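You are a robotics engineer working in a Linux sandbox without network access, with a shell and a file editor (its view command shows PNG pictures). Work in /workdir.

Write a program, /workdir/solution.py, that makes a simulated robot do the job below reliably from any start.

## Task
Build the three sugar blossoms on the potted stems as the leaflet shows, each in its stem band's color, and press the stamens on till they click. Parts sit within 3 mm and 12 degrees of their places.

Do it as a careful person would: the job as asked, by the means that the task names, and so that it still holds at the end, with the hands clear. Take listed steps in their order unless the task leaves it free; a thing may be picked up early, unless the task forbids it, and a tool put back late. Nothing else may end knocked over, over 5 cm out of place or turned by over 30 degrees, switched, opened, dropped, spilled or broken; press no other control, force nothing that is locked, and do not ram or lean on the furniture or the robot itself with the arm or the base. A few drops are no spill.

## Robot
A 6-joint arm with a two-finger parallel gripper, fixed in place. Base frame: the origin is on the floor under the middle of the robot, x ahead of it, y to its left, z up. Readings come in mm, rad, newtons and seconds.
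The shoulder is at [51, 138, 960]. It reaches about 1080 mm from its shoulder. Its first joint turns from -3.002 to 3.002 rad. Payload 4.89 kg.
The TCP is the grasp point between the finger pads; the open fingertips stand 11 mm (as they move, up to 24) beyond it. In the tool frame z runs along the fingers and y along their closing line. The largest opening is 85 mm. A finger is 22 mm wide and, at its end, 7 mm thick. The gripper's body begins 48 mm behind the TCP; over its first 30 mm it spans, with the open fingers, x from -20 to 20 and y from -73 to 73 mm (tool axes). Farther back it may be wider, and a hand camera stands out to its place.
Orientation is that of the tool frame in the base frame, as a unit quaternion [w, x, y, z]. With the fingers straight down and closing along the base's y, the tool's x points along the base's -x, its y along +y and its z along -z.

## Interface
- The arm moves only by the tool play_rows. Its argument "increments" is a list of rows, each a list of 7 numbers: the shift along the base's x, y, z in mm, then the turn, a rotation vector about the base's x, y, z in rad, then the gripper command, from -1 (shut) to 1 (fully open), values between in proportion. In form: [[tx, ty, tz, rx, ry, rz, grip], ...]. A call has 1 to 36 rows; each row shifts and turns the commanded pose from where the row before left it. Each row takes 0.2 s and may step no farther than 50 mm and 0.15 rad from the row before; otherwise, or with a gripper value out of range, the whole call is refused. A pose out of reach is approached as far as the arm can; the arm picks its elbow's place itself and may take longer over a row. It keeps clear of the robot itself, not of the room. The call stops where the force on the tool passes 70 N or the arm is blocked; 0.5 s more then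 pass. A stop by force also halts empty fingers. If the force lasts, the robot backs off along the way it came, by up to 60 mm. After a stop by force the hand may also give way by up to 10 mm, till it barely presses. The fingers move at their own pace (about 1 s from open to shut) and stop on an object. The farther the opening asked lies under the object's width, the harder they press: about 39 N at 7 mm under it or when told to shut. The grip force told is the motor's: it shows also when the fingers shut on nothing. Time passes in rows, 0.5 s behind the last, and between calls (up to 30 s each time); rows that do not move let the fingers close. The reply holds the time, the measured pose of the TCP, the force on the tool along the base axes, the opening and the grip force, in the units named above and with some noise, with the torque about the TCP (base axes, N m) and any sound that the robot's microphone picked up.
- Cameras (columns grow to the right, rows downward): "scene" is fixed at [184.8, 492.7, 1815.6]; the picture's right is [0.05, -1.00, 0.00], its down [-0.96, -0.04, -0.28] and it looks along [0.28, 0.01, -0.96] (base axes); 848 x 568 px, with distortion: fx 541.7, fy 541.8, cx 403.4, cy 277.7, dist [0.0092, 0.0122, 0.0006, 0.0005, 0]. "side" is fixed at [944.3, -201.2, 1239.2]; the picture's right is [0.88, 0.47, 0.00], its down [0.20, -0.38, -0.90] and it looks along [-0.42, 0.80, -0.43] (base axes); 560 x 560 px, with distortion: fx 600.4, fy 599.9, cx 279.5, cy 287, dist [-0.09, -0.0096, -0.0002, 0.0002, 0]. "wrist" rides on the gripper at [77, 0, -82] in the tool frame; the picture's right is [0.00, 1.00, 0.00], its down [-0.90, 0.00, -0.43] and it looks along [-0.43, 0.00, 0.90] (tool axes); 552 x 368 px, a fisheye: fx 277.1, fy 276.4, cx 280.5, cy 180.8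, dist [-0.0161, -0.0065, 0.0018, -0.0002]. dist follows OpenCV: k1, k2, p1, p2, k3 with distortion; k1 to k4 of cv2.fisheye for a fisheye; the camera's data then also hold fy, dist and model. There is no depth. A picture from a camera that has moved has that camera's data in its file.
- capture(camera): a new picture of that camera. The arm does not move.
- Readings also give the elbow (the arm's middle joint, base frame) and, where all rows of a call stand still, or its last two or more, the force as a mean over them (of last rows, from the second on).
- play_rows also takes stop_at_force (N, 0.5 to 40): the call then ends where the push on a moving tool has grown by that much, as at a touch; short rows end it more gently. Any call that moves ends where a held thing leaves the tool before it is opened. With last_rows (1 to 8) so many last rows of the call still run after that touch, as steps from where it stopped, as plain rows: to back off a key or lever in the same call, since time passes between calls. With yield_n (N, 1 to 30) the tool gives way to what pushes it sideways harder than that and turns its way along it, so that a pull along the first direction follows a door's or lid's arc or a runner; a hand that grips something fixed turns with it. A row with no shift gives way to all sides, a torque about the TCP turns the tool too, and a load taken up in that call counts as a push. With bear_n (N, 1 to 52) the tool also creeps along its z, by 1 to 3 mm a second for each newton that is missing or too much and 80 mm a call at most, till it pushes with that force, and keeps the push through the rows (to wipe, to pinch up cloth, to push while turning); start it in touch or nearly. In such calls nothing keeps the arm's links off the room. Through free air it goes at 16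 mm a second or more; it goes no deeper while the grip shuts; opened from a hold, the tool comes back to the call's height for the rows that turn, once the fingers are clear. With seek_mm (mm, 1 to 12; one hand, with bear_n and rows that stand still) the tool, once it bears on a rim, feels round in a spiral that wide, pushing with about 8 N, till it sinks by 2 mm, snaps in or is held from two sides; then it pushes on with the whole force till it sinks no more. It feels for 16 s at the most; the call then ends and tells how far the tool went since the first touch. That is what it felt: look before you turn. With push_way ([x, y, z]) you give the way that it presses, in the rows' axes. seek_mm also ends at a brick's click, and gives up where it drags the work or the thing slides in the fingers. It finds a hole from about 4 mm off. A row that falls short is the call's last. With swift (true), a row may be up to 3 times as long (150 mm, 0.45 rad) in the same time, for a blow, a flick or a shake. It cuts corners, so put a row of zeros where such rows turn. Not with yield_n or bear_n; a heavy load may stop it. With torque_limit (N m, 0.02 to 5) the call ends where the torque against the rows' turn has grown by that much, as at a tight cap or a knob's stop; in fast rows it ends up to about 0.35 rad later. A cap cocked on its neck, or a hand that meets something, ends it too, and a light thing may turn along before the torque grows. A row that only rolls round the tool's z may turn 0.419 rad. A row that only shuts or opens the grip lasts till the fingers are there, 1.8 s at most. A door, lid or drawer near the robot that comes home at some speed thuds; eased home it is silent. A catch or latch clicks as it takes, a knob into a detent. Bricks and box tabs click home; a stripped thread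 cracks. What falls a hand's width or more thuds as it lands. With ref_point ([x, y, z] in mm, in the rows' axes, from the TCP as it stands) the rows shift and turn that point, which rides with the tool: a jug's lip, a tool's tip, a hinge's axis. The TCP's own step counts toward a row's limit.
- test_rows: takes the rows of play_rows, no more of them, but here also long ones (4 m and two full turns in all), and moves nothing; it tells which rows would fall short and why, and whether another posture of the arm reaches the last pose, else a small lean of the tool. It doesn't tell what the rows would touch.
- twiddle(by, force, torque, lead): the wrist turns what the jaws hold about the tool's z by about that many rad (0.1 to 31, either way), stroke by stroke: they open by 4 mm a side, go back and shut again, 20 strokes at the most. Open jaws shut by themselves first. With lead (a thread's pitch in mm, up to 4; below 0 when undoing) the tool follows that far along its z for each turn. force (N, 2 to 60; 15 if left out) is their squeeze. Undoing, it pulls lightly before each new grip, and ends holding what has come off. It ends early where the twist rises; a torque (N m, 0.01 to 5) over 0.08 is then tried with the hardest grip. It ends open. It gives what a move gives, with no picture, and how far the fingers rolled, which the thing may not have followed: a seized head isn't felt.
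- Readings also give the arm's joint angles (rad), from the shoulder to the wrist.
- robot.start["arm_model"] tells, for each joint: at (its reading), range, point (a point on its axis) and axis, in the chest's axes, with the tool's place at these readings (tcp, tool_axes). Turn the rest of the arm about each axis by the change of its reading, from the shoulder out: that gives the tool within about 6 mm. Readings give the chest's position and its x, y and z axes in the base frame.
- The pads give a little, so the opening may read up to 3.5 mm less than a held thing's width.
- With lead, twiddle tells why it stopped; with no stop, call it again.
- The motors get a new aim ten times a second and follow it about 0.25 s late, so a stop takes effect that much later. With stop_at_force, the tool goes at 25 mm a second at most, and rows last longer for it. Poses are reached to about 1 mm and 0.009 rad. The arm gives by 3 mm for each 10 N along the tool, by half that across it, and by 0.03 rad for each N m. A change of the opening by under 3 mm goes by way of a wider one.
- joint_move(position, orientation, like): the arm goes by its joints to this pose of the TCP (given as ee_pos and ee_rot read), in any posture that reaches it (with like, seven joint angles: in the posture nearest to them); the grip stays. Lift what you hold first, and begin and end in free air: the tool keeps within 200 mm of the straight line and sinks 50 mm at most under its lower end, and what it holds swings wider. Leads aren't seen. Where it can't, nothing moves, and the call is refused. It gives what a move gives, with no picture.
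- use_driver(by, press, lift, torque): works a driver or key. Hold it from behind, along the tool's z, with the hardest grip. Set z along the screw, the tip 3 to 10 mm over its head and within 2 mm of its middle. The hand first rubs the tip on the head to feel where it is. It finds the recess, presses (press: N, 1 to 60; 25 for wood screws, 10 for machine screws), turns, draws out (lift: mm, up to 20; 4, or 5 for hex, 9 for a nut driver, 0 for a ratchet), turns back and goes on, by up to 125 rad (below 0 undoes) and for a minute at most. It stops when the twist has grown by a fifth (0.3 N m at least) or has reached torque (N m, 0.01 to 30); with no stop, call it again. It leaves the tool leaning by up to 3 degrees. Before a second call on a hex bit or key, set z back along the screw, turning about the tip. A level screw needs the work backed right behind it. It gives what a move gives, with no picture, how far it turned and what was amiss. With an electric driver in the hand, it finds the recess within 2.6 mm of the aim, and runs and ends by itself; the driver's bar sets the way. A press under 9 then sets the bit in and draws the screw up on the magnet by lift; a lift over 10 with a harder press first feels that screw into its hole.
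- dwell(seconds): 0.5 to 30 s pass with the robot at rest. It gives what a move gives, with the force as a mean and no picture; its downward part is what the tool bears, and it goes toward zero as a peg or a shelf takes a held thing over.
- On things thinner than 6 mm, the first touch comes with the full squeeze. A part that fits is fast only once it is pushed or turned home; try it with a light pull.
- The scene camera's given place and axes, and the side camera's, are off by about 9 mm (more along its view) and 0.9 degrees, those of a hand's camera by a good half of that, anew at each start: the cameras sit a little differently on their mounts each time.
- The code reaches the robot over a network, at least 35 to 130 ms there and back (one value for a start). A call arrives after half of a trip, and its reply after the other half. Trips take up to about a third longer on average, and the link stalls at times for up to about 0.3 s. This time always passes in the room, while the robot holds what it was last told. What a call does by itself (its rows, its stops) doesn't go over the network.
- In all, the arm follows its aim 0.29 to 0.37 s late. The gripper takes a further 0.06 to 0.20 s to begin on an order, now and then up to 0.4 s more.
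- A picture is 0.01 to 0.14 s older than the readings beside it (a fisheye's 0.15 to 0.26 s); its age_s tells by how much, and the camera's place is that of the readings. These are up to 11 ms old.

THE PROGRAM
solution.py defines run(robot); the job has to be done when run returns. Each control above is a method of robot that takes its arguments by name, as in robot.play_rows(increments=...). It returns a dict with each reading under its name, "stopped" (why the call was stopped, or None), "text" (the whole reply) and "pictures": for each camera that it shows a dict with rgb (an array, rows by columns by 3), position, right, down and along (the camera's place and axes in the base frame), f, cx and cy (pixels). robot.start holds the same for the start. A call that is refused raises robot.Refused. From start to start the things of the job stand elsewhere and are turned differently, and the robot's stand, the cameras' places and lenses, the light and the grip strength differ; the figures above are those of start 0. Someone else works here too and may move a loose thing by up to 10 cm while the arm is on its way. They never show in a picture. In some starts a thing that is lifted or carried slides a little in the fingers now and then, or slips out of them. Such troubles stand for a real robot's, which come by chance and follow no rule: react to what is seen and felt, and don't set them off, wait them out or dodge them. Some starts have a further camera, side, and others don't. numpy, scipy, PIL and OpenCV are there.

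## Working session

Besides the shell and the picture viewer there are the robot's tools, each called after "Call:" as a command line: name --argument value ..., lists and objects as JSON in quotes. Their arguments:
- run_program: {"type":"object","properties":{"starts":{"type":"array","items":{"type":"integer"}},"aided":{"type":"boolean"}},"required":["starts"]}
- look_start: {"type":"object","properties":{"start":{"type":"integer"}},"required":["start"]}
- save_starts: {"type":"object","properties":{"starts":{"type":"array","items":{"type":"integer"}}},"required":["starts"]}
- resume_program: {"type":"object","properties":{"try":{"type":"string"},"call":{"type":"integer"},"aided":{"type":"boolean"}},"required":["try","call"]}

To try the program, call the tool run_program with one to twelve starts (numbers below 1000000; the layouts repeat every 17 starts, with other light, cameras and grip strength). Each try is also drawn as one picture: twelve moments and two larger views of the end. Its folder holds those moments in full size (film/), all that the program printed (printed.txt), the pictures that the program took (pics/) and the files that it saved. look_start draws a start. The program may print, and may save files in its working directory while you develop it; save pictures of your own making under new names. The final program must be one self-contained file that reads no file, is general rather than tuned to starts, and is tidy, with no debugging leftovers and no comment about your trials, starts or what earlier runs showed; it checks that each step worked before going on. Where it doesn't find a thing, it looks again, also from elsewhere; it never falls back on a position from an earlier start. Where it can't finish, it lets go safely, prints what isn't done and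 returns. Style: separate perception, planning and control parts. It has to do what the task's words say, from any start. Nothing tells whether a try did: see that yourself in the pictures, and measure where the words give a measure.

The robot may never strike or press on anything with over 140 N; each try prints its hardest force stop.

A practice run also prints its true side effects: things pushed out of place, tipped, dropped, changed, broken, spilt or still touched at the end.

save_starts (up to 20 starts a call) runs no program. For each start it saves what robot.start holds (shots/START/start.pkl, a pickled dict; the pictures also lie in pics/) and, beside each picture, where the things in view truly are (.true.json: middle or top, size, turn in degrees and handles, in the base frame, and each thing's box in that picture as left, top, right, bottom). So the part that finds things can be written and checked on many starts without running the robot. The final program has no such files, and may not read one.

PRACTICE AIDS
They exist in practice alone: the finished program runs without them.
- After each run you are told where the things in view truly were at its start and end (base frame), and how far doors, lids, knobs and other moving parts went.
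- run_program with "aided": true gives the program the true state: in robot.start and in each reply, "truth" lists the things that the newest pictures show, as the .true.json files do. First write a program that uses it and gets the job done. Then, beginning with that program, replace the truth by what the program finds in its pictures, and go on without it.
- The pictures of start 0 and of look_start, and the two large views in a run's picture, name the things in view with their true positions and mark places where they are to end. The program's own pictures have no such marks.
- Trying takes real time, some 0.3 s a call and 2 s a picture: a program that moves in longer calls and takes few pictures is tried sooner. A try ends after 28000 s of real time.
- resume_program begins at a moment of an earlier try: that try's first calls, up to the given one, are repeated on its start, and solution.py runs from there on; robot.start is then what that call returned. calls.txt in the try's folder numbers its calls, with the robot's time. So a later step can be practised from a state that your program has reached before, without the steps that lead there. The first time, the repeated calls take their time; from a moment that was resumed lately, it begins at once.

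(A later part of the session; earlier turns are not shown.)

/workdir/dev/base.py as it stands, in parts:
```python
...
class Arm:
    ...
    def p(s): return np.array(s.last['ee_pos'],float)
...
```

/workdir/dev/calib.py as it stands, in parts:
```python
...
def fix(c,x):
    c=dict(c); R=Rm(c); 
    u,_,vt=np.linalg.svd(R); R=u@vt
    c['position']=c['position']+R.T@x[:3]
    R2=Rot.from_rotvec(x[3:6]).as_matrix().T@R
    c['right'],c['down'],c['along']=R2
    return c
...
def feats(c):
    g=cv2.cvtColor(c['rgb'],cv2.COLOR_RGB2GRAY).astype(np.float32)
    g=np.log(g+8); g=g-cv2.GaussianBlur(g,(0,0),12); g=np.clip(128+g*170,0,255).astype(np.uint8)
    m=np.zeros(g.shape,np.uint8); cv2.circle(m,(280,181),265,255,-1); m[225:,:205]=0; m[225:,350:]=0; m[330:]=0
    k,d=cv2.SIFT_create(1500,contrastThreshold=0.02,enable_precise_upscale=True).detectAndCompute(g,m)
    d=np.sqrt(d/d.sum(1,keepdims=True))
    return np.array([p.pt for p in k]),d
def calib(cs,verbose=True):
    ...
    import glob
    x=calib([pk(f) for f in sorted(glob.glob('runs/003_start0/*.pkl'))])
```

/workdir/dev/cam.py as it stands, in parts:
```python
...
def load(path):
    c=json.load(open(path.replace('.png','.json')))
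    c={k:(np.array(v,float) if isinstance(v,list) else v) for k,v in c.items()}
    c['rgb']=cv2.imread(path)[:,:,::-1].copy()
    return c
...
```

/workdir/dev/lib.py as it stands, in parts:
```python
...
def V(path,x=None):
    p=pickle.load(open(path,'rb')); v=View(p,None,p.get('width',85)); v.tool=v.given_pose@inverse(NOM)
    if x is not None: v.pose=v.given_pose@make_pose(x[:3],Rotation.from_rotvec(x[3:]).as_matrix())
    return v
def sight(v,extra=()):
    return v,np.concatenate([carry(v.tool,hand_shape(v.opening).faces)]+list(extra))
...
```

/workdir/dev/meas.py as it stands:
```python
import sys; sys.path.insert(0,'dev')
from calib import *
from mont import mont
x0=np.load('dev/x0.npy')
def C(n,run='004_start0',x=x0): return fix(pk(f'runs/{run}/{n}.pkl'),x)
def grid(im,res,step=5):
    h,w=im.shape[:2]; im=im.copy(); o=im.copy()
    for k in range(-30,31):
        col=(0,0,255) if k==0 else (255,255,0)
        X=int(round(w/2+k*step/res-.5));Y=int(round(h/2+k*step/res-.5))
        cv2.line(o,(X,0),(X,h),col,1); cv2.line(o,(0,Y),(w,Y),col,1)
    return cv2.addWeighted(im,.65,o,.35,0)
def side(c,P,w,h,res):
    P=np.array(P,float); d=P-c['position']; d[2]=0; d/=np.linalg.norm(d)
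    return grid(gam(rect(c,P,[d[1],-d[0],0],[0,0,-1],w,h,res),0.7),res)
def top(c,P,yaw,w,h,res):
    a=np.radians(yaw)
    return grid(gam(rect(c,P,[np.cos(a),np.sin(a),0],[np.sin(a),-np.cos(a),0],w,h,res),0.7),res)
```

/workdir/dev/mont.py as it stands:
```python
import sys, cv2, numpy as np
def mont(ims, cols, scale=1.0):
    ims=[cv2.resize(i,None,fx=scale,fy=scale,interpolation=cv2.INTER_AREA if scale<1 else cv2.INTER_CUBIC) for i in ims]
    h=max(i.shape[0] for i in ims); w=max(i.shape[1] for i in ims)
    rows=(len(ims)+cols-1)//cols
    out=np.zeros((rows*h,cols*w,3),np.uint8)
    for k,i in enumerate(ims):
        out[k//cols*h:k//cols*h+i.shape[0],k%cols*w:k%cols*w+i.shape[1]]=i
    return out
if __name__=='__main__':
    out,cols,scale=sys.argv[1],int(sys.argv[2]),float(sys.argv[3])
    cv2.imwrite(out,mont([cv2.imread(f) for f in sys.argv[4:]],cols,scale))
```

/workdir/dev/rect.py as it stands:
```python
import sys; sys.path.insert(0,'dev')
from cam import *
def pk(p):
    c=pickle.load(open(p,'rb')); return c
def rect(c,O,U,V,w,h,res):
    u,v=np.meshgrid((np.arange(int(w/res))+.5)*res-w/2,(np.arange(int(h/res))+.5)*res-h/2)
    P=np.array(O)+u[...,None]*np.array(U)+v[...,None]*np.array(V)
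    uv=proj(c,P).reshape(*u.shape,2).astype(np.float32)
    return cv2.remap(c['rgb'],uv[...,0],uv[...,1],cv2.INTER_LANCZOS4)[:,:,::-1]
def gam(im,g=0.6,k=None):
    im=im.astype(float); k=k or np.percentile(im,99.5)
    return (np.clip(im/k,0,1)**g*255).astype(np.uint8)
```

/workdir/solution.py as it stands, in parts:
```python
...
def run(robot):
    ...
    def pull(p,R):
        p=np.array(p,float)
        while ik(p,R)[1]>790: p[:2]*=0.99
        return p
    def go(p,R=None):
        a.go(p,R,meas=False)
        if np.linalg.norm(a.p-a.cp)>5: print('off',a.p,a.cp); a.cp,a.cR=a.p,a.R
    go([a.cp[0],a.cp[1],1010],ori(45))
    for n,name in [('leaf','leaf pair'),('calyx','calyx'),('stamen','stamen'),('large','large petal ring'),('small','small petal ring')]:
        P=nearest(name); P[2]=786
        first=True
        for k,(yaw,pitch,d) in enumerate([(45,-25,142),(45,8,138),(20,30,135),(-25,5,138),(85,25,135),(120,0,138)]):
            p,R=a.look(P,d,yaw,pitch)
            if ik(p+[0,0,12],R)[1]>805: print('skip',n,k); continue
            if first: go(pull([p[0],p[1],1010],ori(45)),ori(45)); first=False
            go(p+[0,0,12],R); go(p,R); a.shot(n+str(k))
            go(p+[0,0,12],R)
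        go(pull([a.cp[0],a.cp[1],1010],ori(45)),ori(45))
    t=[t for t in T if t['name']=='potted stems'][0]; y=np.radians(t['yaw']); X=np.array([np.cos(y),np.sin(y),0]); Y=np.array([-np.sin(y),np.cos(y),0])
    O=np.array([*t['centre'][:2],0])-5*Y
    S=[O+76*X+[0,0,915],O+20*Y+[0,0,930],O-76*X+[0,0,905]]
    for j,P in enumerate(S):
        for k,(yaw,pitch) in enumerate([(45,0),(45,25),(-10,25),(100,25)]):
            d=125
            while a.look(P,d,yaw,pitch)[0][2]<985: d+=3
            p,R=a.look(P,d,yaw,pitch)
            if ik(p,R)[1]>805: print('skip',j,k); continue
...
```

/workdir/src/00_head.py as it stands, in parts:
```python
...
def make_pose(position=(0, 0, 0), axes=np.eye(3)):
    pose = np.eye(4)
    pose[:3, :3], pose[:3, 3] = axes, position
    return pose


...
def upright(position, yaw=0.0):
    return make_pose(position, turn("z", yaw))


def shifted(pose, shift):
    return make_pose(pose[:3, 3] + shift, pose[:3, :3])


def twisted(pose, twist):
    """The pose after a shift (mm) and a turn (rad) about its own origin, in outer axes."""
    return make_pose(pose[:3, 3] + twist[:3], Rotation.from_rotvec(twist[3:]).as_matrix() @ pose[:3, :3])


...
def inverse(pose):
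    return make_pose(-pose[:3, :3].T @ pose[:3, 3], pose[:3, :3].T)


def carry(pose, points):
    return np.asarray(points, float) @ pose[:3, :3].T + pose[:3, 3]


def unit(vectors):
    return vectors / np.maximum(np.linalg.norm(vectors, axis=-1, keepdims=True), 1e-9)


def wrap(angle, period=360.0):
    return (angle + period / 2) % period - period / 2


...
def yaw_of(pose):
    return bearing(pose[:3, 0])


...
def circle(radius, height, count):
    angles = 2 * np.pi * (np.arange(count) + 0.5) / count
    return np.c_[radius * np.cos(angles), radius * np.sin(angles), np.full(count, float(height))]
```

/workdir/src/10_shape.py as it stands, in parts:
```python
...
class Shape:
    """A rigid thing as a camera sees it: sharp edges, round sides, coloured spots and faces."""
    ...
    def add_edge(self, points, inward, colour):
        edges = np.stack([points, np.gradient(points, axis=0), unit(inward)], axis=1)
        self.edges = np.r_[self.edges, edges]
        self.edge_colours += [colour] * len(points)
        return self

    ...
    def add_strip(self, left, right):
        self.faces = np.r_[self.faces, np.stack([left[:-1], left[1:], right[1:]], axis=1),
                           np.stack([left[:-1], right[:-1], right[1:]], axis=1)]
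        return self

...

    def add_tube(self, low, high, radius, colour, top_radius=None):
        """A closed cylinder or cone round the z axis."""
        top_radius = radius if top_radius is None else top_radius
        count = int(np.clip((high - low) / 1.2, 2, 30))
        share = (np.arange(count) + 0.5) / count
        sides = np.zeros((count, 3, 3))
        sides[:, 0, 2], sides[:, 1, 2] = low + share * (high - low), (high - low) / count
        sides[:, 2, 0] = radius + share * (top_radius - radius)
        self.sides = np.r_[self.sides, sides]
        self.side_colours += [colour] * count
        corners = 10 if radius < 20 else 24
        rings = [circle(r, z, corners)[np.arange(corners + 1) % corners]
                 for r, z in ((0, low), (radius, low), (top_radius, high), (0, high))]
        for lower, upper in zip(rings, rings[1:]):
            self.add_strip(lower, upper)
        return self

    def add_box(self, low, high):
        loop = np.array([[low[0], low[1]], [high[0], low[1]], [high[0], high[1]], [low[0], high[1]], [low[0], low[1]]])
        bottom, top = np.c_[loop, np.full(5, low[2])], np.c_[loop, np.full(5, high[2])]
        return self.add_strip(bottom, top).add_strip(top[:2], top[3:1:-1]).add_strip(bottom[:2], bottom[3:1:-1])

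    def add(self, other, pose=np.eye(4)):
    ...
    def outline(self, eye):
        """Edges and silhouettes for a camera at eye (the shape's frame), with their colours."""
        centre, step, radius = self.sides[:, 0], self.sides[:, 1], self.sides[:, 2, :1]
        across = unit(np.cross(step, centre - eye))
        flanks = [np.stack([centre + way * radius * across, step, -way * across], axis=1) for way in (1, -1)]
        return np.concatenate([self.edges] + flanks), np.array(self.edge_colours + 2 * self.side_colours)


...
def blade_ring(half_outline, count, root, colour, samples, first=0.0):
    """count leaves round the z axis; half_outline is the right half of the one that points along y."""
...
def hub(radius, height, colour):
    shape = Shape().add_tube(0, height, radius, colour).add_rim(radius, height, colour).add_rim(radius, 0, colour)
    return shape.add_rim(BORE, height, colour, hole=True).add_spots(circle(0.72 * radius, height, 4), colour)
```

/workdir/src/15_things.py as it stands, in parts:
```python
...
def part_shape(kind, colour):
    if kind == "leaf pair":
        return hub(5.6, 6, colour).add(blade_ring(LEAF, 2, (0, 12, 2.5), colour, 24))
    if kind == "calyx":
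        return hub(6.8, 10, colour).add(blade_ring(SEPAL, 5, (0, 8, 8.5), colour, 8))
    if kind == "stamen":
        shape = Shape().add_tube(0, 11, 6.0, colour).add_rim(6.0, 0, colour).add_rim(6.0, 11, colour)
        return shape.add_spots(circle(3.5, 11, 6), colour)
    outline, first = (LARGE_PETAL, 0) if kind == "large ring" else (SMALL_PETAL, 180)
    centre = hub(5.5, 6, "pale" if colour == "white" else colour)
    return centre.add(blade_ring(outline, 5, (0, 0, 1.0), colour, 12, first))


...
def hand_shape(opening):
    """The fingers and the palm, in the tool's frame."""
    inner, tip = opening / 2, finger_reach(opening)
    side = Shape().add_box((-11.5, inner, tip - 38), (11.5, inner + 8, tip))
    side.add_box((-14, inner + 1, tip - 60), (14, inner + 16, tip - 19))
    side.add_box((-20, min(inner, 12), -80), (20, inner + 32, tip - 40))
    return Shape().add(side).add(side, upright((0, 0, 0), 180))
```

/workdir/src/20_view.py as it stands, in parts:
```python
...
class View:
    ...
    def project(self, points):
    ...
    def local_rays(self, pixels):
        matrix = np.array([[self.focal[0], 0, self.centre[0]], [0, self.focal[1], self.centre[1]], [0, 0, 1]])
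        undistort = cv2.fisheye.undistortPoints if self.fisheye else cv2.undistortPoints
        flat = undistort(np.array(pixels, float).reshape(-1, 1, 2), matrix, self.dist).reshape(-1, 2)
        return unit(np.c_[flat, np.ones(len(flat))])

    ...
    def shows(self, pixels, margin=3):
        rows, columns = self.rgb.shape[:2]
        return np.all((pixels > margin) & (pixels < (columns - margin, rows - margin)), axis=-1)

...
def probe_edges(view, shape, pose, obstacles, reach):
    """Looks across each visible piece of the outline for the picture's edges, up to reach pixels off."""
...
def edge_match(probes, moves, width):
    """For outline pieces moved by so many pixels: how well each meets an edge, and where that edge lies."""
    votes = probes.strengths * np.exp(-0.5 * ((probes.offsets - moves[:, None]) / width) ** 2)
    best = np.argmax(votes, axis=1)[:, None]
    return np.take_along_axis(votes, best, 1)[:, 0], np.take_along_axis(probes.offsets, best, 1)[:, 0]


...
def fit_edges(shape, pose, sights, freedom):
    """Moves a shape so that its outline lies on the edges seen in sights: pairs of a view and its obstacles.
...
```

View /tmp/a.png

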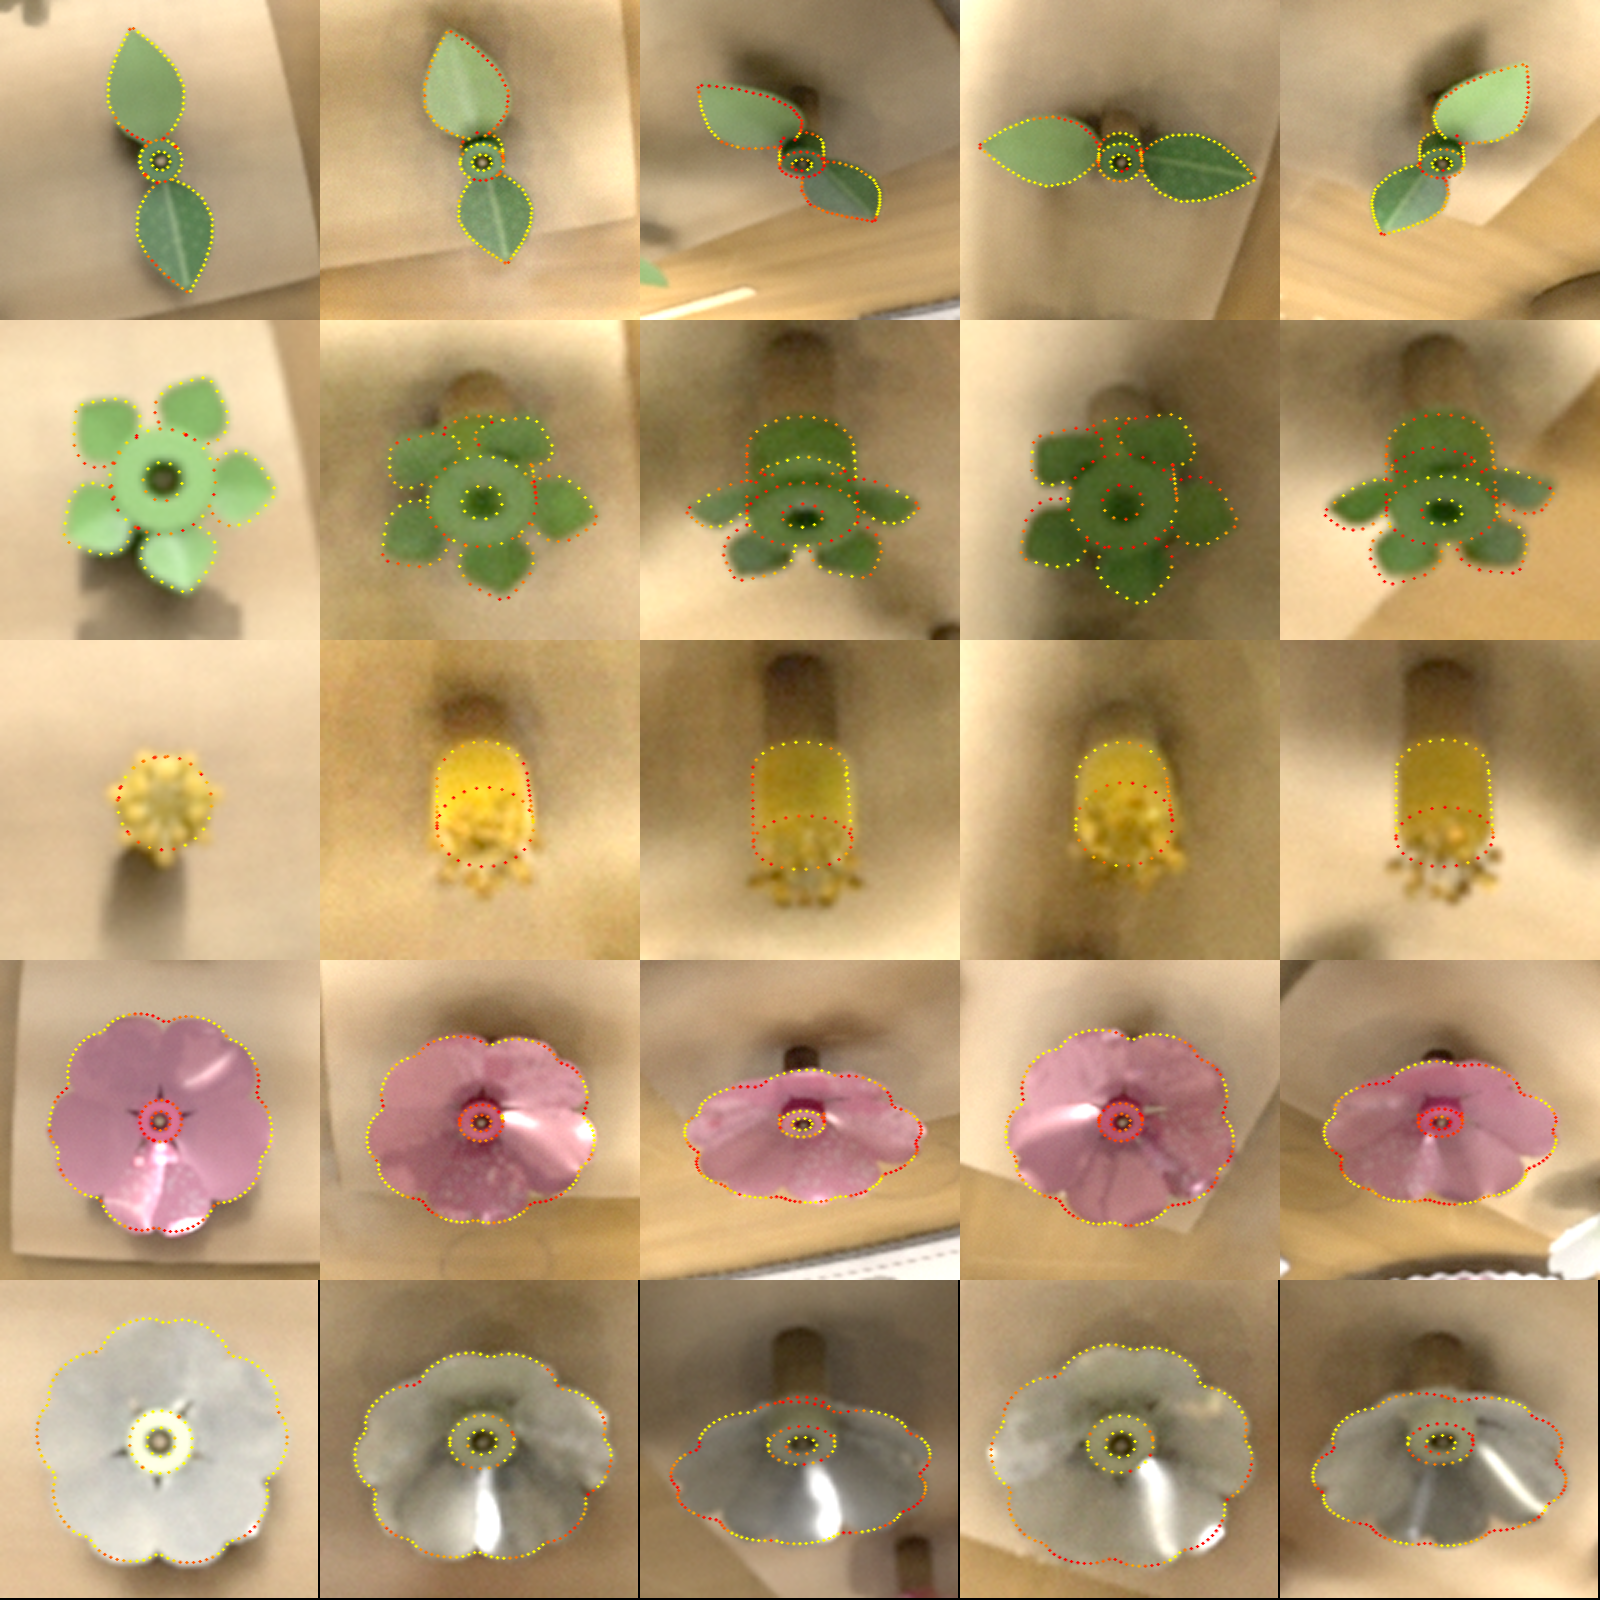

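```bash
cd /workdir; cat > dev/shapefit.py <<'E'
exec(open('/workdir/dev/lib.py').read())
import calib as CB, os
from scipy.sparse import lil_matrix
if not os.path.exists('dev/x6.npy'): np.save('dev/x6.npy',CB.calib([CB.pk(f) for f in sorted(glob.glob('runs/008_start6/*.pkl'))[::2]],False))
runs={0:glob.glob('runs/003_start0/*.pkl')+glob.glob('runs/004_start0/*.pkl'),4:glob.glob('runs/009_start4/*.pkl'),6:glob.glob('runs/008_start6/*.pkl')}
X={s:np.load(f'dev/x{s}.npy') for s in runs}
views={s:[V(f,X[s]) for f in sorted(runs[s])] for s in runs}
views={s:[v for v in vs if v.opening>80] for s,vs in views.items()}
ANG=np.radians(np.arange(36,-1,-4))
def polar(r,z): return np.c_[r*np.sin(ANG),r*np.cos(ANG),z]
LV=np.array([5.3,8,12,18,24,30,34,37.]); SV=np.array([6.5,7.5,9.5,11.5,13,14.6])
P={'leaf pair':np.r_[np.array(LEAF)[:-1,0],37,np.array(LEAF)[:,2],5.6,6],
   'calyx':np.r_[np.array(SEPAL)[:-1,0],14.6,np.array(SEPAL)[:,2],6.8,10],
   'large ring':np.r_[np.hypot(*np.array(LARGE_PETAL)[:,:2].T),np.full(10,13.),5.5,6],
   'small ring':np.r_[np.hypot(*np.array(SMALL_PETAL)[:,:2].T),np.full(10,13.),5.5,6],
   'stamen':np.r_[6.0,0.0],
   'pot':np.r_[76,0,144, 0,20,164, -76,0,134, 50,80,45.5,62, 4.6,18,5.75,3,1.75,37,0.9,3]}
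def outline_of(k,p):
    if k=='leaf pair': return np.c_[np.r_[p[:7],0],np.r_[LV[:-1],p[7]],p[8:16]]
    if k=='calyx': return np.c_[np.r_[p[:5],0],np.r_[SV[:-1],p[5]],p[6:12]]
    return polar(p[:10],p[10:20])
def build(k,p,col):
    if k=='leaf pair': return hub(p[-2],p[-1],col).add(blade_ring(outline_of(k,p),2,(0,12,2.5),col,24))
    if k=='calyx': return hub(p[-2],p[-1],col).add(blade_ring(outline_of(k,p),5,(0,8,8.5),col,8))
    if k=='stamen': return Shape().add_tube(0,11,p[0],col).add_rim(p[0],p[1],col)
    if k=='pot':
        s=Shape().add_rim(p[9],p[10],'white').add_rim(p[11],p[10],'white',True).add_rim(p[9],p[12],'white')
        s.add_strip(circle(49.5,62,24),circle(49.5,79.5,24))
        rb,hb,rc,hc,rs,hs,rt,ht=p[13:]
        for i,c in enumerate(PETAL_COLOURS):
            st=Shape().add_tube(-hc-hb,-hc,rb,c).add_rim(rb,-hc-hb,c).add_tube(-hc,0,rc,'green').add_rim(rc,0,'green').add_rim(rc,-hc,'green')
            st.add_tube(0,hs-ht,rs,'green').add_tube(hs-ht,hs,rs,'green',rt).add_rim(rt,hs,'green')
            s.add(st,upright(p[3*i:3*i+3]))
        return s
    return hub(p[-2],p[-1],'pale' if col=='white' else col).add(blade_ring(outline_of(k,p),5,(0,0,1.),col,12,0 if k=='large ring' else 180))
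_ar,_at=Shape.add_rim,Shape.add_tube
def add_rim(self,r,h,c,hole=False):
    n=10 if r<2.2 else 10 if hole and r<3 else 22 if r<10 else 90
    pts=circle(r,h,n); return self.add_edge(pts,pts*[1,1,0]*(1 if hole else -1),c)
Shape.add_rim=add_rim
src=open('src/10_shape.py').read()
import textwrap; t=src[src.index('    def add_tube'):src.index('    def add_box')].replace("int(np.clip((high - low) / 1.2, 2, 30))","3 if high-low<4.5 else 5 if high-low<8 else 9 if high-low<14 else 15 if high-low<25 else 28")
exec(textwrap.dedent(t)); Shape.add_tube=add_tube
inst=[]
NAME={'large petal ring':'large ring','small petal ring':'small ring','potted stems':'pot'}
I=np.eye(6)
for s in runs:
    T=json.load(open(glob.glob(f'shots/{s}/pics/*scene*.true.json')[0]))['things']; cnt={}
    for t in T:
        k=NAME.get(t['name'],t['name']); cnt[k]=cnt.get(k,-1)+1
        col={'stamen':'yellow'}.get(k,'green') if 'ring' not in k else ['white','pink','purple'][cnt[k]]
        pose=upright([*t['centre'][:2],775],t['yaw'])
        if k=='pot': pose=shifted(pose,-5*pose[:3,1]-25*UP)
        c=pose[:3,3]+(UP*120 if k=='pot' else 0)
        vs=[v for v in views[s] if np.linalg.norm(v.eye-c)<(300 if k=='pot' else 200) and v.shows(v.project(c),25)]
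        if len(vs)<3: continue
        f=fit_edges(build(k,P[k],col),pose,[sight(v) for v in vs],Freedom(I[[0,1,5]],[3,3,.05],[3,3,.2]))
        inst.append([s,k,col,f.pose,vs]); print(s,k,col,len(vs),round(f.score,2),end='; ')
for it in range(4):
    obs=[]
    for j,(s,k,col,pose,vs) in enumerate(inst):
        sh=build(k,P[k],col)
        for v in vs:
            pr=probe_edges(v,sh,pose,sight(v)[1],3)
            if pr is None: continue
            w,off=edge_match(pr,np.zeros(len(pr.points)),1.3 if it<2 else 0.9)
            allp=carry(pose,sh.outline(carry(inverse(pose),v.eye))[0][:,0])
            idx=np.argmin(((pr.points[:,None]-allp)**2).sum(-1),1)
            obs.append((j,v,idx,pr.pixels+off[:,None]*pr.normals,pr.normals,np.sqrt(w*pr.weights)))
    keys=list(P); o=np.cumsum([0]+[len(P[k]) for k in keys]); oc=o[-1]; oi=oc+6*len(runs); n=oi+3*len(inst); S=list(runs)
    def res(z,sel):
        out=[]; sh={}
        for j,v,idx,tg,nm,w in sel:
            s,k,col,pose,_=inst[j]; a=keys.index(k)
            if k not in sh: sh[k]=build(k,P[k]+z[o[a]:o[a+1]],col)
            x=X[s]+z[oc+6*S.index(s):][:6]; v.pose=v.given_pose@make_pose(x[:3],Rotation.from_rotvec(x[3:]).as_matrix())
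            ps=twisted(pose,z[oi+3*j:oi+3*j+3]@I[[0,1,5]])
            pts=carry(ps,sh[k].outline(carry(inverse(ps),v.eye))[0][idx,0])
            out.append(w*np.sum((v.project(pts)-tg)*nm,1))
        return np.concatenate(out)
    H=np.zeros((n,n)); g=np.zeros(n); tot=[]
    for j,(s,k,*_) in enumerate(inst):
        sel=[b for b in obs if b[0]==j]; a=keys.index(k)
        cols=list(range(o[a],o[a+1]))+list(range(oc+6*S.index(s),oc+6*S.index(s)+6))+list(range(oi+3*j,oi+3*j+3))
        r=res(np.zeros(n),sel); J=np.stack([(res(np.eye(n)[c]*1e-4,sel)-r)/1e-4 for c in cols],1)
        H[np.ix_(cols,cols)]+=J.T@J; g[cols]+=J.T@r; tot.append(r)
    H+=np.eye(n)*3
    for c in (o[5]+1,o[5]+4,o[5]+7): H[c,c]+=1e6
    H[o[5]+3,o[5]+3]+=1e6
    z=-np.linalg.solve(H,g); res(z,obs)
    for a,k in enumerate(keys): P[k]=P[k]+z[o[a]:o[a+1]]
    for s in S: X[s]=X[s]+z[oc+6*S.index(s):][:6]
    for j in range(len(inst)): inst[j][3]=twisted(inst[j][3],z[oi+3*j:oi+3*j+3]@I[[0,1,5]])
    print('\nrms',np.std(np.concatenate(tot)),np.sum([np.sum(b[5]**2) for b in obs]))
for k in P: print(k,P[k])
for s in S: print(s,(X[s]-np.load(f'dev/x{s}.npy'))*[1,1,1,1e3,1e3,1e3])
pickle.dump((P,X,[i[:4] for i in inst]),open('dev/shapes.pkl','wb'))
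for k in ['leaf pair','calyx','large ring','small ring']: print(k,[tuple(float(round(a,1)) for a in r) for r in outline_of(k,P[k])])
E
time python dev/shapefit.py
```

```text
0 pot green 11 0.28; 0 calyx green 3 0.43; 0 small ring white 3 0.34; 0 calyx green 5 0.41; 0 small ring pink 4 0.28; 0 calyx green 5 0.39; 0 small ring purple 4 0.35; 0 stamen yellow 5 0.47; 0 stamen yellow 3 0.48; 0 stamen yellow 3 0.46; 4 pot green 13 0.25; 4 leaf pair green 9 0.37; 4 calyx green 11 0.31; 4 large ring white 5 0.37; 4 small ring white 10 0.34; 4 leaf pair green 7 0.37; 4 calyx green 15 0.34; 4 large ring pink 9 0.3; 4 calyx green 13 0.34; 4 small ring purple 6 0.37; 4 stamen yellow 9 0.35; 4 stamen yellow 6 0.34; 4 stamen yellow 5 0.39; 6 pot green 20 0.25; 6 calyx green 7 0.37; 6 small ring white 7 0.33; 6 calyx green 7 0.37; 6 calyx green 9 0.36; 6 stamen yellow 5 0.5; 6 stamen yellow 4 0.47; 
rms 0.39795456909561033 13035.464399646635

rms 0.3361129738042848 14316.422751821621

rms 0.26509631618414425 13391.629212211377

rms 0.26582913904197064 13552.125457013717
leaf pair [ 2.245  5.955  8.989 10.589  9.404  6.126  2.94  37.254  1.529  2.529  3.454  4.26   4.626  4.8    4.889  5.05   5.606  5.141]
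calyx [ 2.32   3.72   4.728  3.67   2.168 14.425  8.773  9.578 10.443 10.853 11.061 11.259  6.767 10.381]
large ring [24.187 25.624 26.905 27.64  28.146 28.583 28.96  28.843 28.242 27.287 10.591 10.985 11.699 12.099 12.427 12.694 12.794 12.813 12.431 11.967  5.712  5.419]
small ring [18.322 19.521 20.363 20.765 21.08  21.305 21.446 21.211 20.745 20.155 10.913 11.763 12.461 12.786 13.078 13.308 13.373 13.188 12.775 12.243  5.688  5.24 ]
stamen [ 5.77  -0.508]
pot [ 75.849  -0.    142.877  -0.     20.    162.896 -75.954  -0.    132.829  49.566  78.125  44.855  62.978   4.694  19.505   5.92    0.708   1.74   37.209   1.114   3.   ]
0 [-0.586 -0.505 -0.023 -1.778  1.278  0.701]
4 [-0.597 -0.023 -0.074  0.247  2.424 -0.467]
6 [-0.638 -0.608  0.523 -0.751  1.124  1.281]
leaf pair [(2.2, 5.3, 1.5), (6.0, 8.0, 2.5), (9.0, 12.0, 3.5), (10.6, 18.0, 4.3), (9.4, 24.0, 4.6), (6.1, 30.0, 4.8), (2.9, 34.0, 4.9), (0.0, 37.3, 5.0)]
calyx [(2.3, 6.5, 8.8), (3.7, 7.5, 9.6), (4.7, 9.5, 10.4), (3.7, 11.5, 10.9), (2.2, 13.0, 11.1), (0.0, 14.4, 11.3)]
large ring [(14.2, 19.6, 10.6), (13.6, 21.7, 11.0), (12.6, 23.8, 11.7), (11.2, 25.3, 12.1), (9.6, 26.4, 12.4), (7.9, 27.5, 12.7), (6.0, 28.3, 12.8), (4.0, 28.6, 12.8), (2.0, 28.2, 12.4), (0.0, 27.3, 12.0)]
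small ring [(10.8, 14.8, 10.9), (10.3, 16.6, 11.8), (9.6, 18.0, 12.5), (8.4, 19.0, 12.8), (7.2, 19.8, 13.1), (5.9, 20.5, 13.3), (4.5, 21.0, 13.4), (3.0, 21.0, 13.2), (1.4, 20.7, 12.8), (0.0, 20.2, 12.2)]
real	0m26.271s
user	0m38.615s
sys	0m2.379s
```

```bash
cd /workdir; cat > /tmp/k.py <<'E'
exec(open('/workdir/dev/lib.py').read())
import calib as CB
P,X,_=pickle.load(open('dev/shapes.pkl','rb'))
for s,files in [(4,sorted(glob.glob('runs/009_start4/*.pkl'))),(0,sorted(glob.glob('runs/003_start0/*.pkl')+glob.glob('runs/004_start0/*.pkl'))),(6,sorted(glob.glob('runs/008_start6/*.pkl')))]:
    vs=[V(f) for f in files]; F=[CB.feats(v.picture) for v in vs]; bf=cv2.BFMatcher(); M=[]
    b=np.array([v.picture['tcp']-v.tool[:3,3] for v in vs]); rb=np.array([Rotation.from_matrix(v.picture['R']@v.tool[:3,:3].T).as_rotvec()*1000 for v in vs])
    print('bias',b.mean(0),b.std(0),rb.mean(0),rb.std(0))
    for i,j in itertools.combinations(range(len(vs)),2):
        m=[a for a,b in bf.knnMatch(F[i][1],F[j][1],k=2) if a.distance<0.7*b.distance]
        if len(m)>15: M.append((i,j,F[i][0][[a.queryIdx for a in m]],F[j][0][[a.trainIdx for a in m]]))
    v0=vs[0]; f0,c0,d0=v0.focal.copy(),v0.centre.copy(),v0.dist.copy()
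    def res(x,M):
        x=np.r_[x,np.zeros(11-len(x))]
        v0.focal=f0+x[6:8]; v0.centre=c0+x[8:10]; v0.dist=d0+[x[10],0,0,0]
        C=[v.given_pose@make_pose(x[:3],Rotation.from_rotvec(x[3:6]).as_matrix()) for v in vs]; out=[]
        for i,j,a,b in M:
            a=v0.local_rays(a)@C[i][:3,:3].T; b=v0.local_rays(b)@C[j][:3,:3].T; t=unit(C[j][:3,3]-C[i][:3,3]); na=np.cross(t,a); nb=np.cross(t,b)
            out.append(277*np.sum(na*b,1)/np.sqrt(np.sum(na**2,1)+np.sum(nb**2,1)))
        return out
    x=np.load(f'dev/x{s}.npy'); K=[1,1,1,1e3,1e3,1e3,1,1,1,1,1e3]
    M=[(i,j,a[abs(r)<1.5],b[abs(r)<1.5]) for (i,j,a,b),r in zip(M,res(x,M)) if (abs(r)<1.5).sum()>10]
    print(s,'old',x*K[:6],'edge',X[s]*K[:6],sum(len(m[2]) for m in M))
    for n in (6,11):
        r=least_squares(lambda x:np.concatenate(res(x,M)),np.r_[x,np.zeros(n-6)],loss='cauchy',f_scale=.3,x_scale=1/np.array(K[:n]))
        print(n,r.x*K[:n],np.median(abs(r.fun)))
E
time python /tmp/k.py
```

```text
bias [ 0.569 -0.566  0.706] [0.173 0.199 0.183] [ 0.046  0.779 -1.725] [0.774 0.702 0.782]
4 old [ -1.981  -1.751  -1.124 -10.895  -9.965  15.864] edge [ -2.578  -1.774  -1.199 -10.648  -7.54   15.396] 5561
6 [ -1.966  -1.741  -1.094 -11.033 -10.008  15.922] 0.1755441287394749
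11 [ -2.004  -1.747  -1.498 -12.844  -8.878  15.693   0.609   0.63    0.238   0.423  -2.606] 0.1701894180762434
bias [-0.308  0.675  0.69 ] [0.159 0.154 0.203] [-1.154 -1.322 -0.931] [0.862 0.91  0.726]
0 old [ 1.86  -2.866 -1.616  0.231  4.904  7.433] edge [ 1.274 -3.371 -1.639 -1.547  6.182  8.134] 8439
6 [ 2.12  -3.054 -1.699  0.227  4.039  7.619] 0.16498748720262355
11 [ 2.256 -3.174 -1.868 -0.168  8.656  7.674  0.217  0.325  1.317 -0.003 -0.735] 0.1615222274512878
bias [0.516 0.147 0.537] [0.189 0.185 0.169] [-0.622  0.596  0.714] [0.708 0.727 0.862]
6 old [-2.194  3.011 -4.325 -1.444  6.986 -6.084] edge [-2.831  2.403 -3.802 -2.195  8.11  -4.803] 8321
6 [-2.616  2.504 -3.722 -1.228  7.29  -6.125] 0.1670293009428581
11 [-2.687  2.635 -4.875 -3.831  7.274 -5.897  0.668  0.819 -0.004  0.726 -0.646] 0.16561410603212012/tmp/k.py:18: RuntimeWarning: invalid value encountered in divide
  out.append(277*np.sum(na*b,1)/np.sqrt(np.sum(na**2,1)+np.sum(nb**2,1)))

real	0m17.292s
user	0m28.093s
sys	0m1.151s
```

```bash
cd /workdir; cat > /tmp/t.py <<'E'
exec(open('dev/lib.py').read())
import meas as MM
P,X,inst=pickle.load(open('dev/shapes.pkl','rb'))
pot={s:p for s,k,c,p in inst if k=='pot'}
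ims=[]
for s,f,i in [(4,'runs/009_start4/stem11.pkl',1),(4,'runs/009_start4/stem12.pkl',1),(0,'runs/004_start0/stem0.pkl',1),(0,'runs/004_start0/stem1.pkl',1),(6,'runs/008_start6/stem11.pkl',1),(6,'runs/008_start6/stem13.pkl',1)]:
    c=MM.fix(MM.pk(f),X[s]); Q=carry(pot[s],P['pot'][3*i:3*i+3]); Q[2]=920
    ims.append(MM.side(c,Q,26,80,0.1))
a=mont(ims,6)
v=V('runs/009_start4/stem11.pkl',X[4]); v2=V('runs/007_start0/calyx2.pkl',X[0]); o=[]
for v in (v,v2):
    im=cv2.resize((np.clip(v.rgb/120,0,1)**.5*255).astype(np.uint8)[190:,80:470,::-1],None,fx=2,fy=2,interpolation=cv2.INTER_CUBIC)
    for t in carry(v.tool,hand_shape(v.opening).faces):
        q=v.project(t)
        if q.min()>-50: cv2.polylines(im,[((q-[80,190]+.5)*2).astype(np.int32)],True,(0,255,255),1)
    o.append(im)
cv2.imwrite('/tmp/a.png',np.vstack([a,np.hstack(o)]))
E
python /tmp/t.py
```

```text
(no output)
```

View /tmp/a.png

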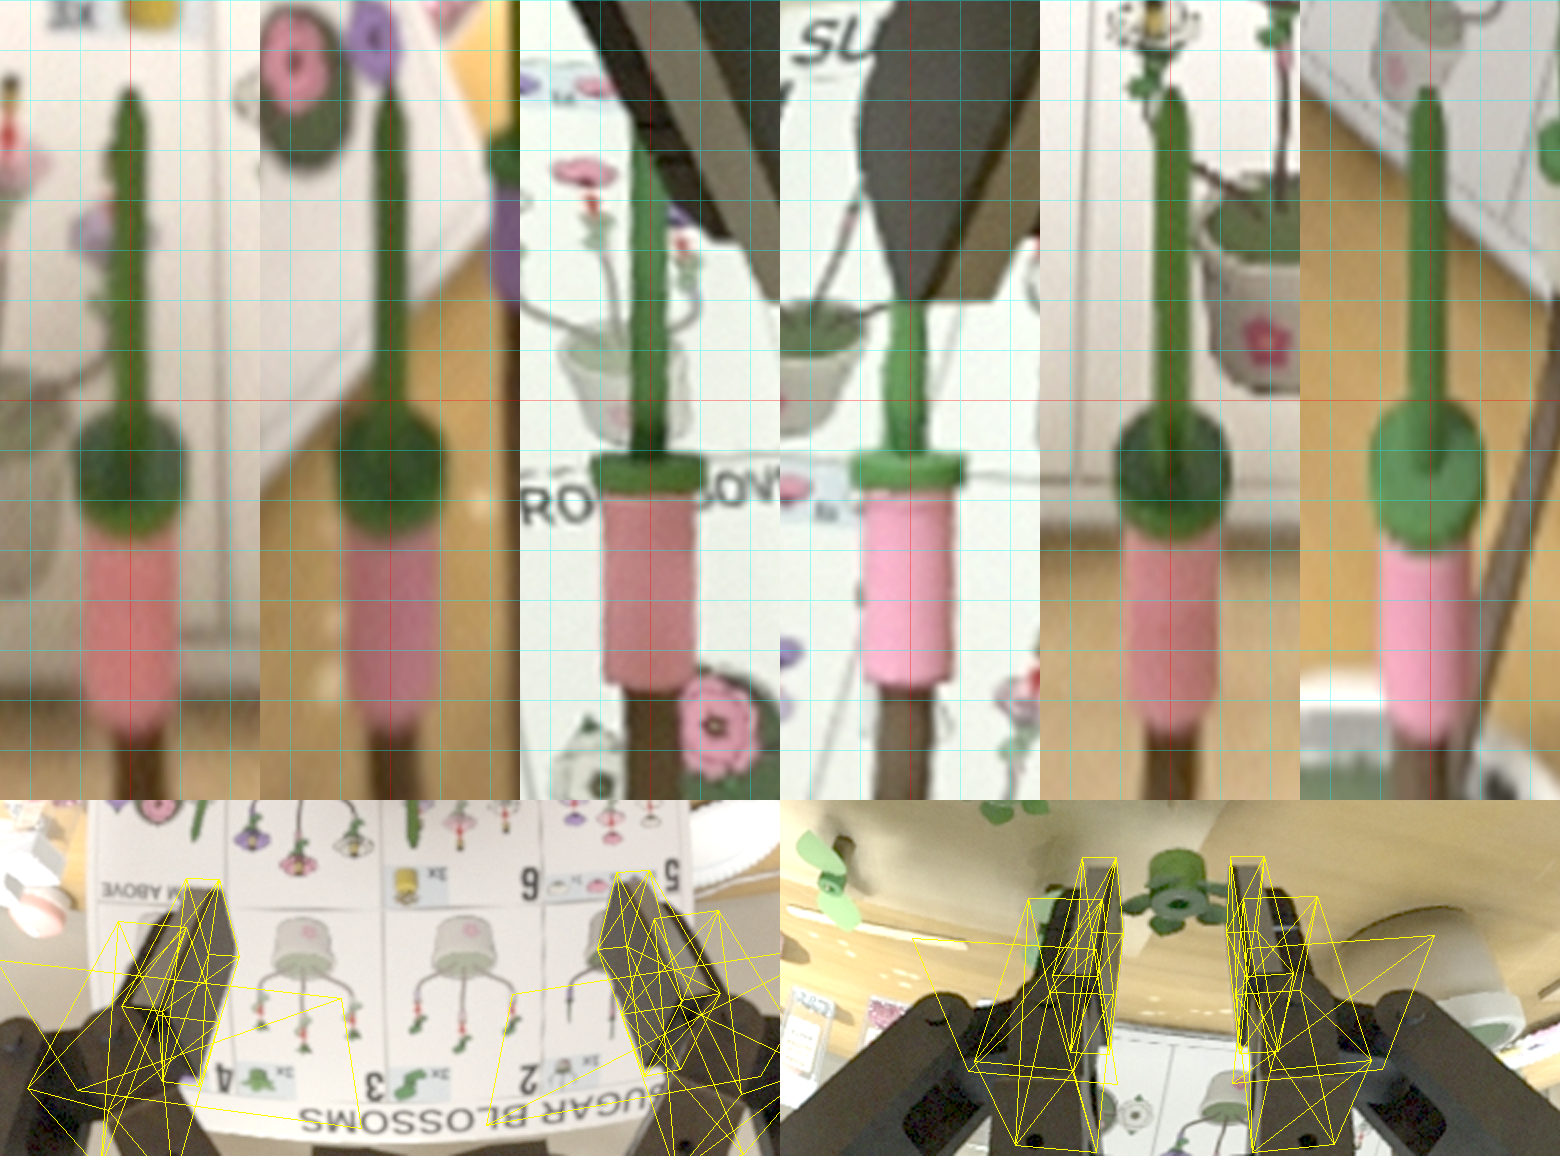

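```bash
cd /workdir; sed -i 's/    H\[o\[5\]+3,o\[5\]+3\]+=1e6/    H[o[5]+3,o[5]+3]+=1e6; H[o[5]+16,o[5]+16]+=1e6/' dev/shapefit.py; sed -i 's/50,80,45.5,62, 4.6,18,5.75,3,/49.6,78.5,45,63, 4.7,19.5,5.75,2.8,/' dev/shapefit.py; python dev/shapefit.py | tail -14; cat > /tmp/t.py <<'E'
exec(open('dev/lib.py').read())
import meas as MM
P,X,inst=pickle.load(open('dev/shapes.pkl','rb'))
pot={s:p for s,k,c,p in inst if k=='pot'}
print(carry(pot[0],[0,0,0]),yaw_of(pot[0]))
for s in (0,4,6):
    I=[i for i in inst if i[0]==s and i[1]!='pot']
    for ks in (('leaf pair','calyx','stamen'),('large ring','small ring')):
        J=[i for i in I if i[1] in ks]; 
        if len(J)<2: continue
        y=np.median([wrap(yaw_of(i[3]),180) for i in J if i[1]!='stamen']); B=inverse(upright(J[0][3][:3,3],y))
        print(s,[(i[1][:5],carry(B,i[3][:3,3])[:2].round(1).tolist(),round(wrap(yaw_of(i[3])-y,180),1)) for i in J])
ims=[]
for f in ['runs/004_start0/pot1.pkl','runs/004_start0/stem0.pkl','runs/007_start0/leaflet2.pkl','runs/007_start0/calyx0.pkl']:
    c=MM.fix(MM.pk(f),X[0]); Q=pot[0][:3,3]+[0,0,70]; ims.append(MM.side(c,Q,170,170,0.4))
cv2.imwrite('/tmp/a.png',mont(ims,4))
E
python /tmp/t.py
```

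```text
rms 0.26983206765674345 13714.864594529066
leaf pair [ 2.244  5.954  8.988 10.59   9.405  6.126  2.94  37.254  1.546  2.544  3.475  4.282  4.649  4.819  4.908  5.063  5.605  5.159]
calyx [ 2.322  3.72   4.728  3.671  2.169 14.424  8.79   9.596 10.461 10.871 11.08  11.277  6.767 10.399]
large ring [24.184 25.624 26.903 27.64  28.145 28.582 28.96  28.843 28.241 27.285 10.605 11.002 11.715 12.112 12.441 12.71  12.807 12.829 12.445 11.985  5.712  5.432]
small ring [18.325 19.521 20.362 20.765 21.081 21.306 21.446 21.212 20.745 20.154 10.933 11.776 12.47  12.799 13.089 13.319 13.387 13.204 12.792 12.251  5.687  5.257]
stamen [ 5.769 -0.486]
pot [ 75.851  -0.    144.35   -0.     20.    164.358 -75.945  -0.    134.316  49.038  76.625  44.325  63.496   4.69   18.852   5.673   2.799   1.742  35.838   1.095   3.   ]
0 [-0.55  -0.574 -0.046 -2.494  1.047  0.678]
4 [-0.579 -0.011 -0.086  0.234  2.337 -0.549]
6 [-0.652 -0.553  0.479 -0.542  1.23   1.266]
leaf pair [(2.2, 5.3, 1.5), (6.0, 8.0, 2.5), (9.0, 12.0, 3.5), (10.6, 18.0, 4.3), (9.4, 24.0, 4.6), (6.1, 30.0, 4.8), (2.9, 34.0, 4.9), (0.0, 37.3, 5.1)]
calyx [(2.3, 6.5, 8.8), (3.7, 7.5, 9.6), (4.7, 9.5, 10.5), (3.7, 11.5, 10.9), (2.2, 13.0, 11.1), (0.0, 14.4, 11.3)]
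large ring [(14.2, 19.6, 10.6), (13.6, 21.7, 11.0), (12.6, 23.8, 11.7), (11.2, 25.3, 12.1), (9.6, 26.4, 12.4), (7.9, 27.5, 12.7), (6.0, 28.3, 12.8), (4.0, 28.6, 12.8), (2.0, 28.2, 12.4), (0.0, 27.3, 12.0)]
small ring [(10.8, 14.8, 10.9), (10.3, 16.6, 11.8), (9.6, 18.0, 12.5), (8.4, 19.0, 12.8), (7.2, 19.8, 13.1), (5.9, 20.5, 13.3), (4.5, 21.0, 13.4), (3.0, 21.0, 13.2), (1.4, 20.7, 12.8), (0.0, 20.2, 12.3)]
[553.087 563.326 750.   ] -114.04358677443058
0 [('calyx', [0.0, 0.0], np.float64(-0.0)), ('calyx', [45.0, -0.1], np.float64(0.1)), ('calyx', [89.9, -0.3], np.float64(0.0)), ('stame', [134.8, -0.2], np.float64(21.9)), ('stame', [179.8, -0.4], np.float64(22.3)), ('stame', [224.7, -0.5], np.float64(-2.7))]
0 [('small', [0.0, 0.0], np.float64(-0.1)), ('small', [-179.6, 0.1], np.float64(0.2)), ('small', [-89.6, 0.0], np.float64(0.0))]
4 [('leaf ', [0.0, -0.0], np.float64(-0.1)), ('calyx', [-22.6, -84.0], np.float64(0.0)), ('leaf ', [89.9, 0.0], np.float64(0.0)), ('calyx', [22.3, -84.0], np.float64(0.0)), ('calyx', [67.3, -84.1], np.float64(-0.0)), ('stame', [112.3, -84.2], np.float64(28.7)), ('stame', [157.2, -83.9], np.float64(5.2)), ('stame', [202.2, -84.2], np.float64(-0.5))]
4 [('large', [0.0, 0.0], np.float64(0.0)), ('small', [89.4, -84.4], np.float64(-0.1)), ('large', [89.8, -0.4], np.float64(-0.0)), ('small', [-0.4, -83.9], np.float64(0.7))]
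6 [('calyx', [0.0, 0.0], np.float64(-0.1)), ('calyx', [45.1, 0.0], np.float64(0.0)), ('calyx', [90.0, 0.0], np.float64(0.0)), ('stame', [134.8, 0.0], np.float64(-5.6)), ('stame', [179.7, 0.2], np.float64(-8.1))]/workdir/dev/rect.py:12: RuntimeWarning: invalid value encountered in divide
  return (np.clip(im/k,0,1)**g*255).astype(np.uint8)
/workdir/dev/rect.py:12: RuntimeWarning: invalid value encountered in cast
  return (np.clip(im/k,0,1)**g*255).astype(np.uint8)
```

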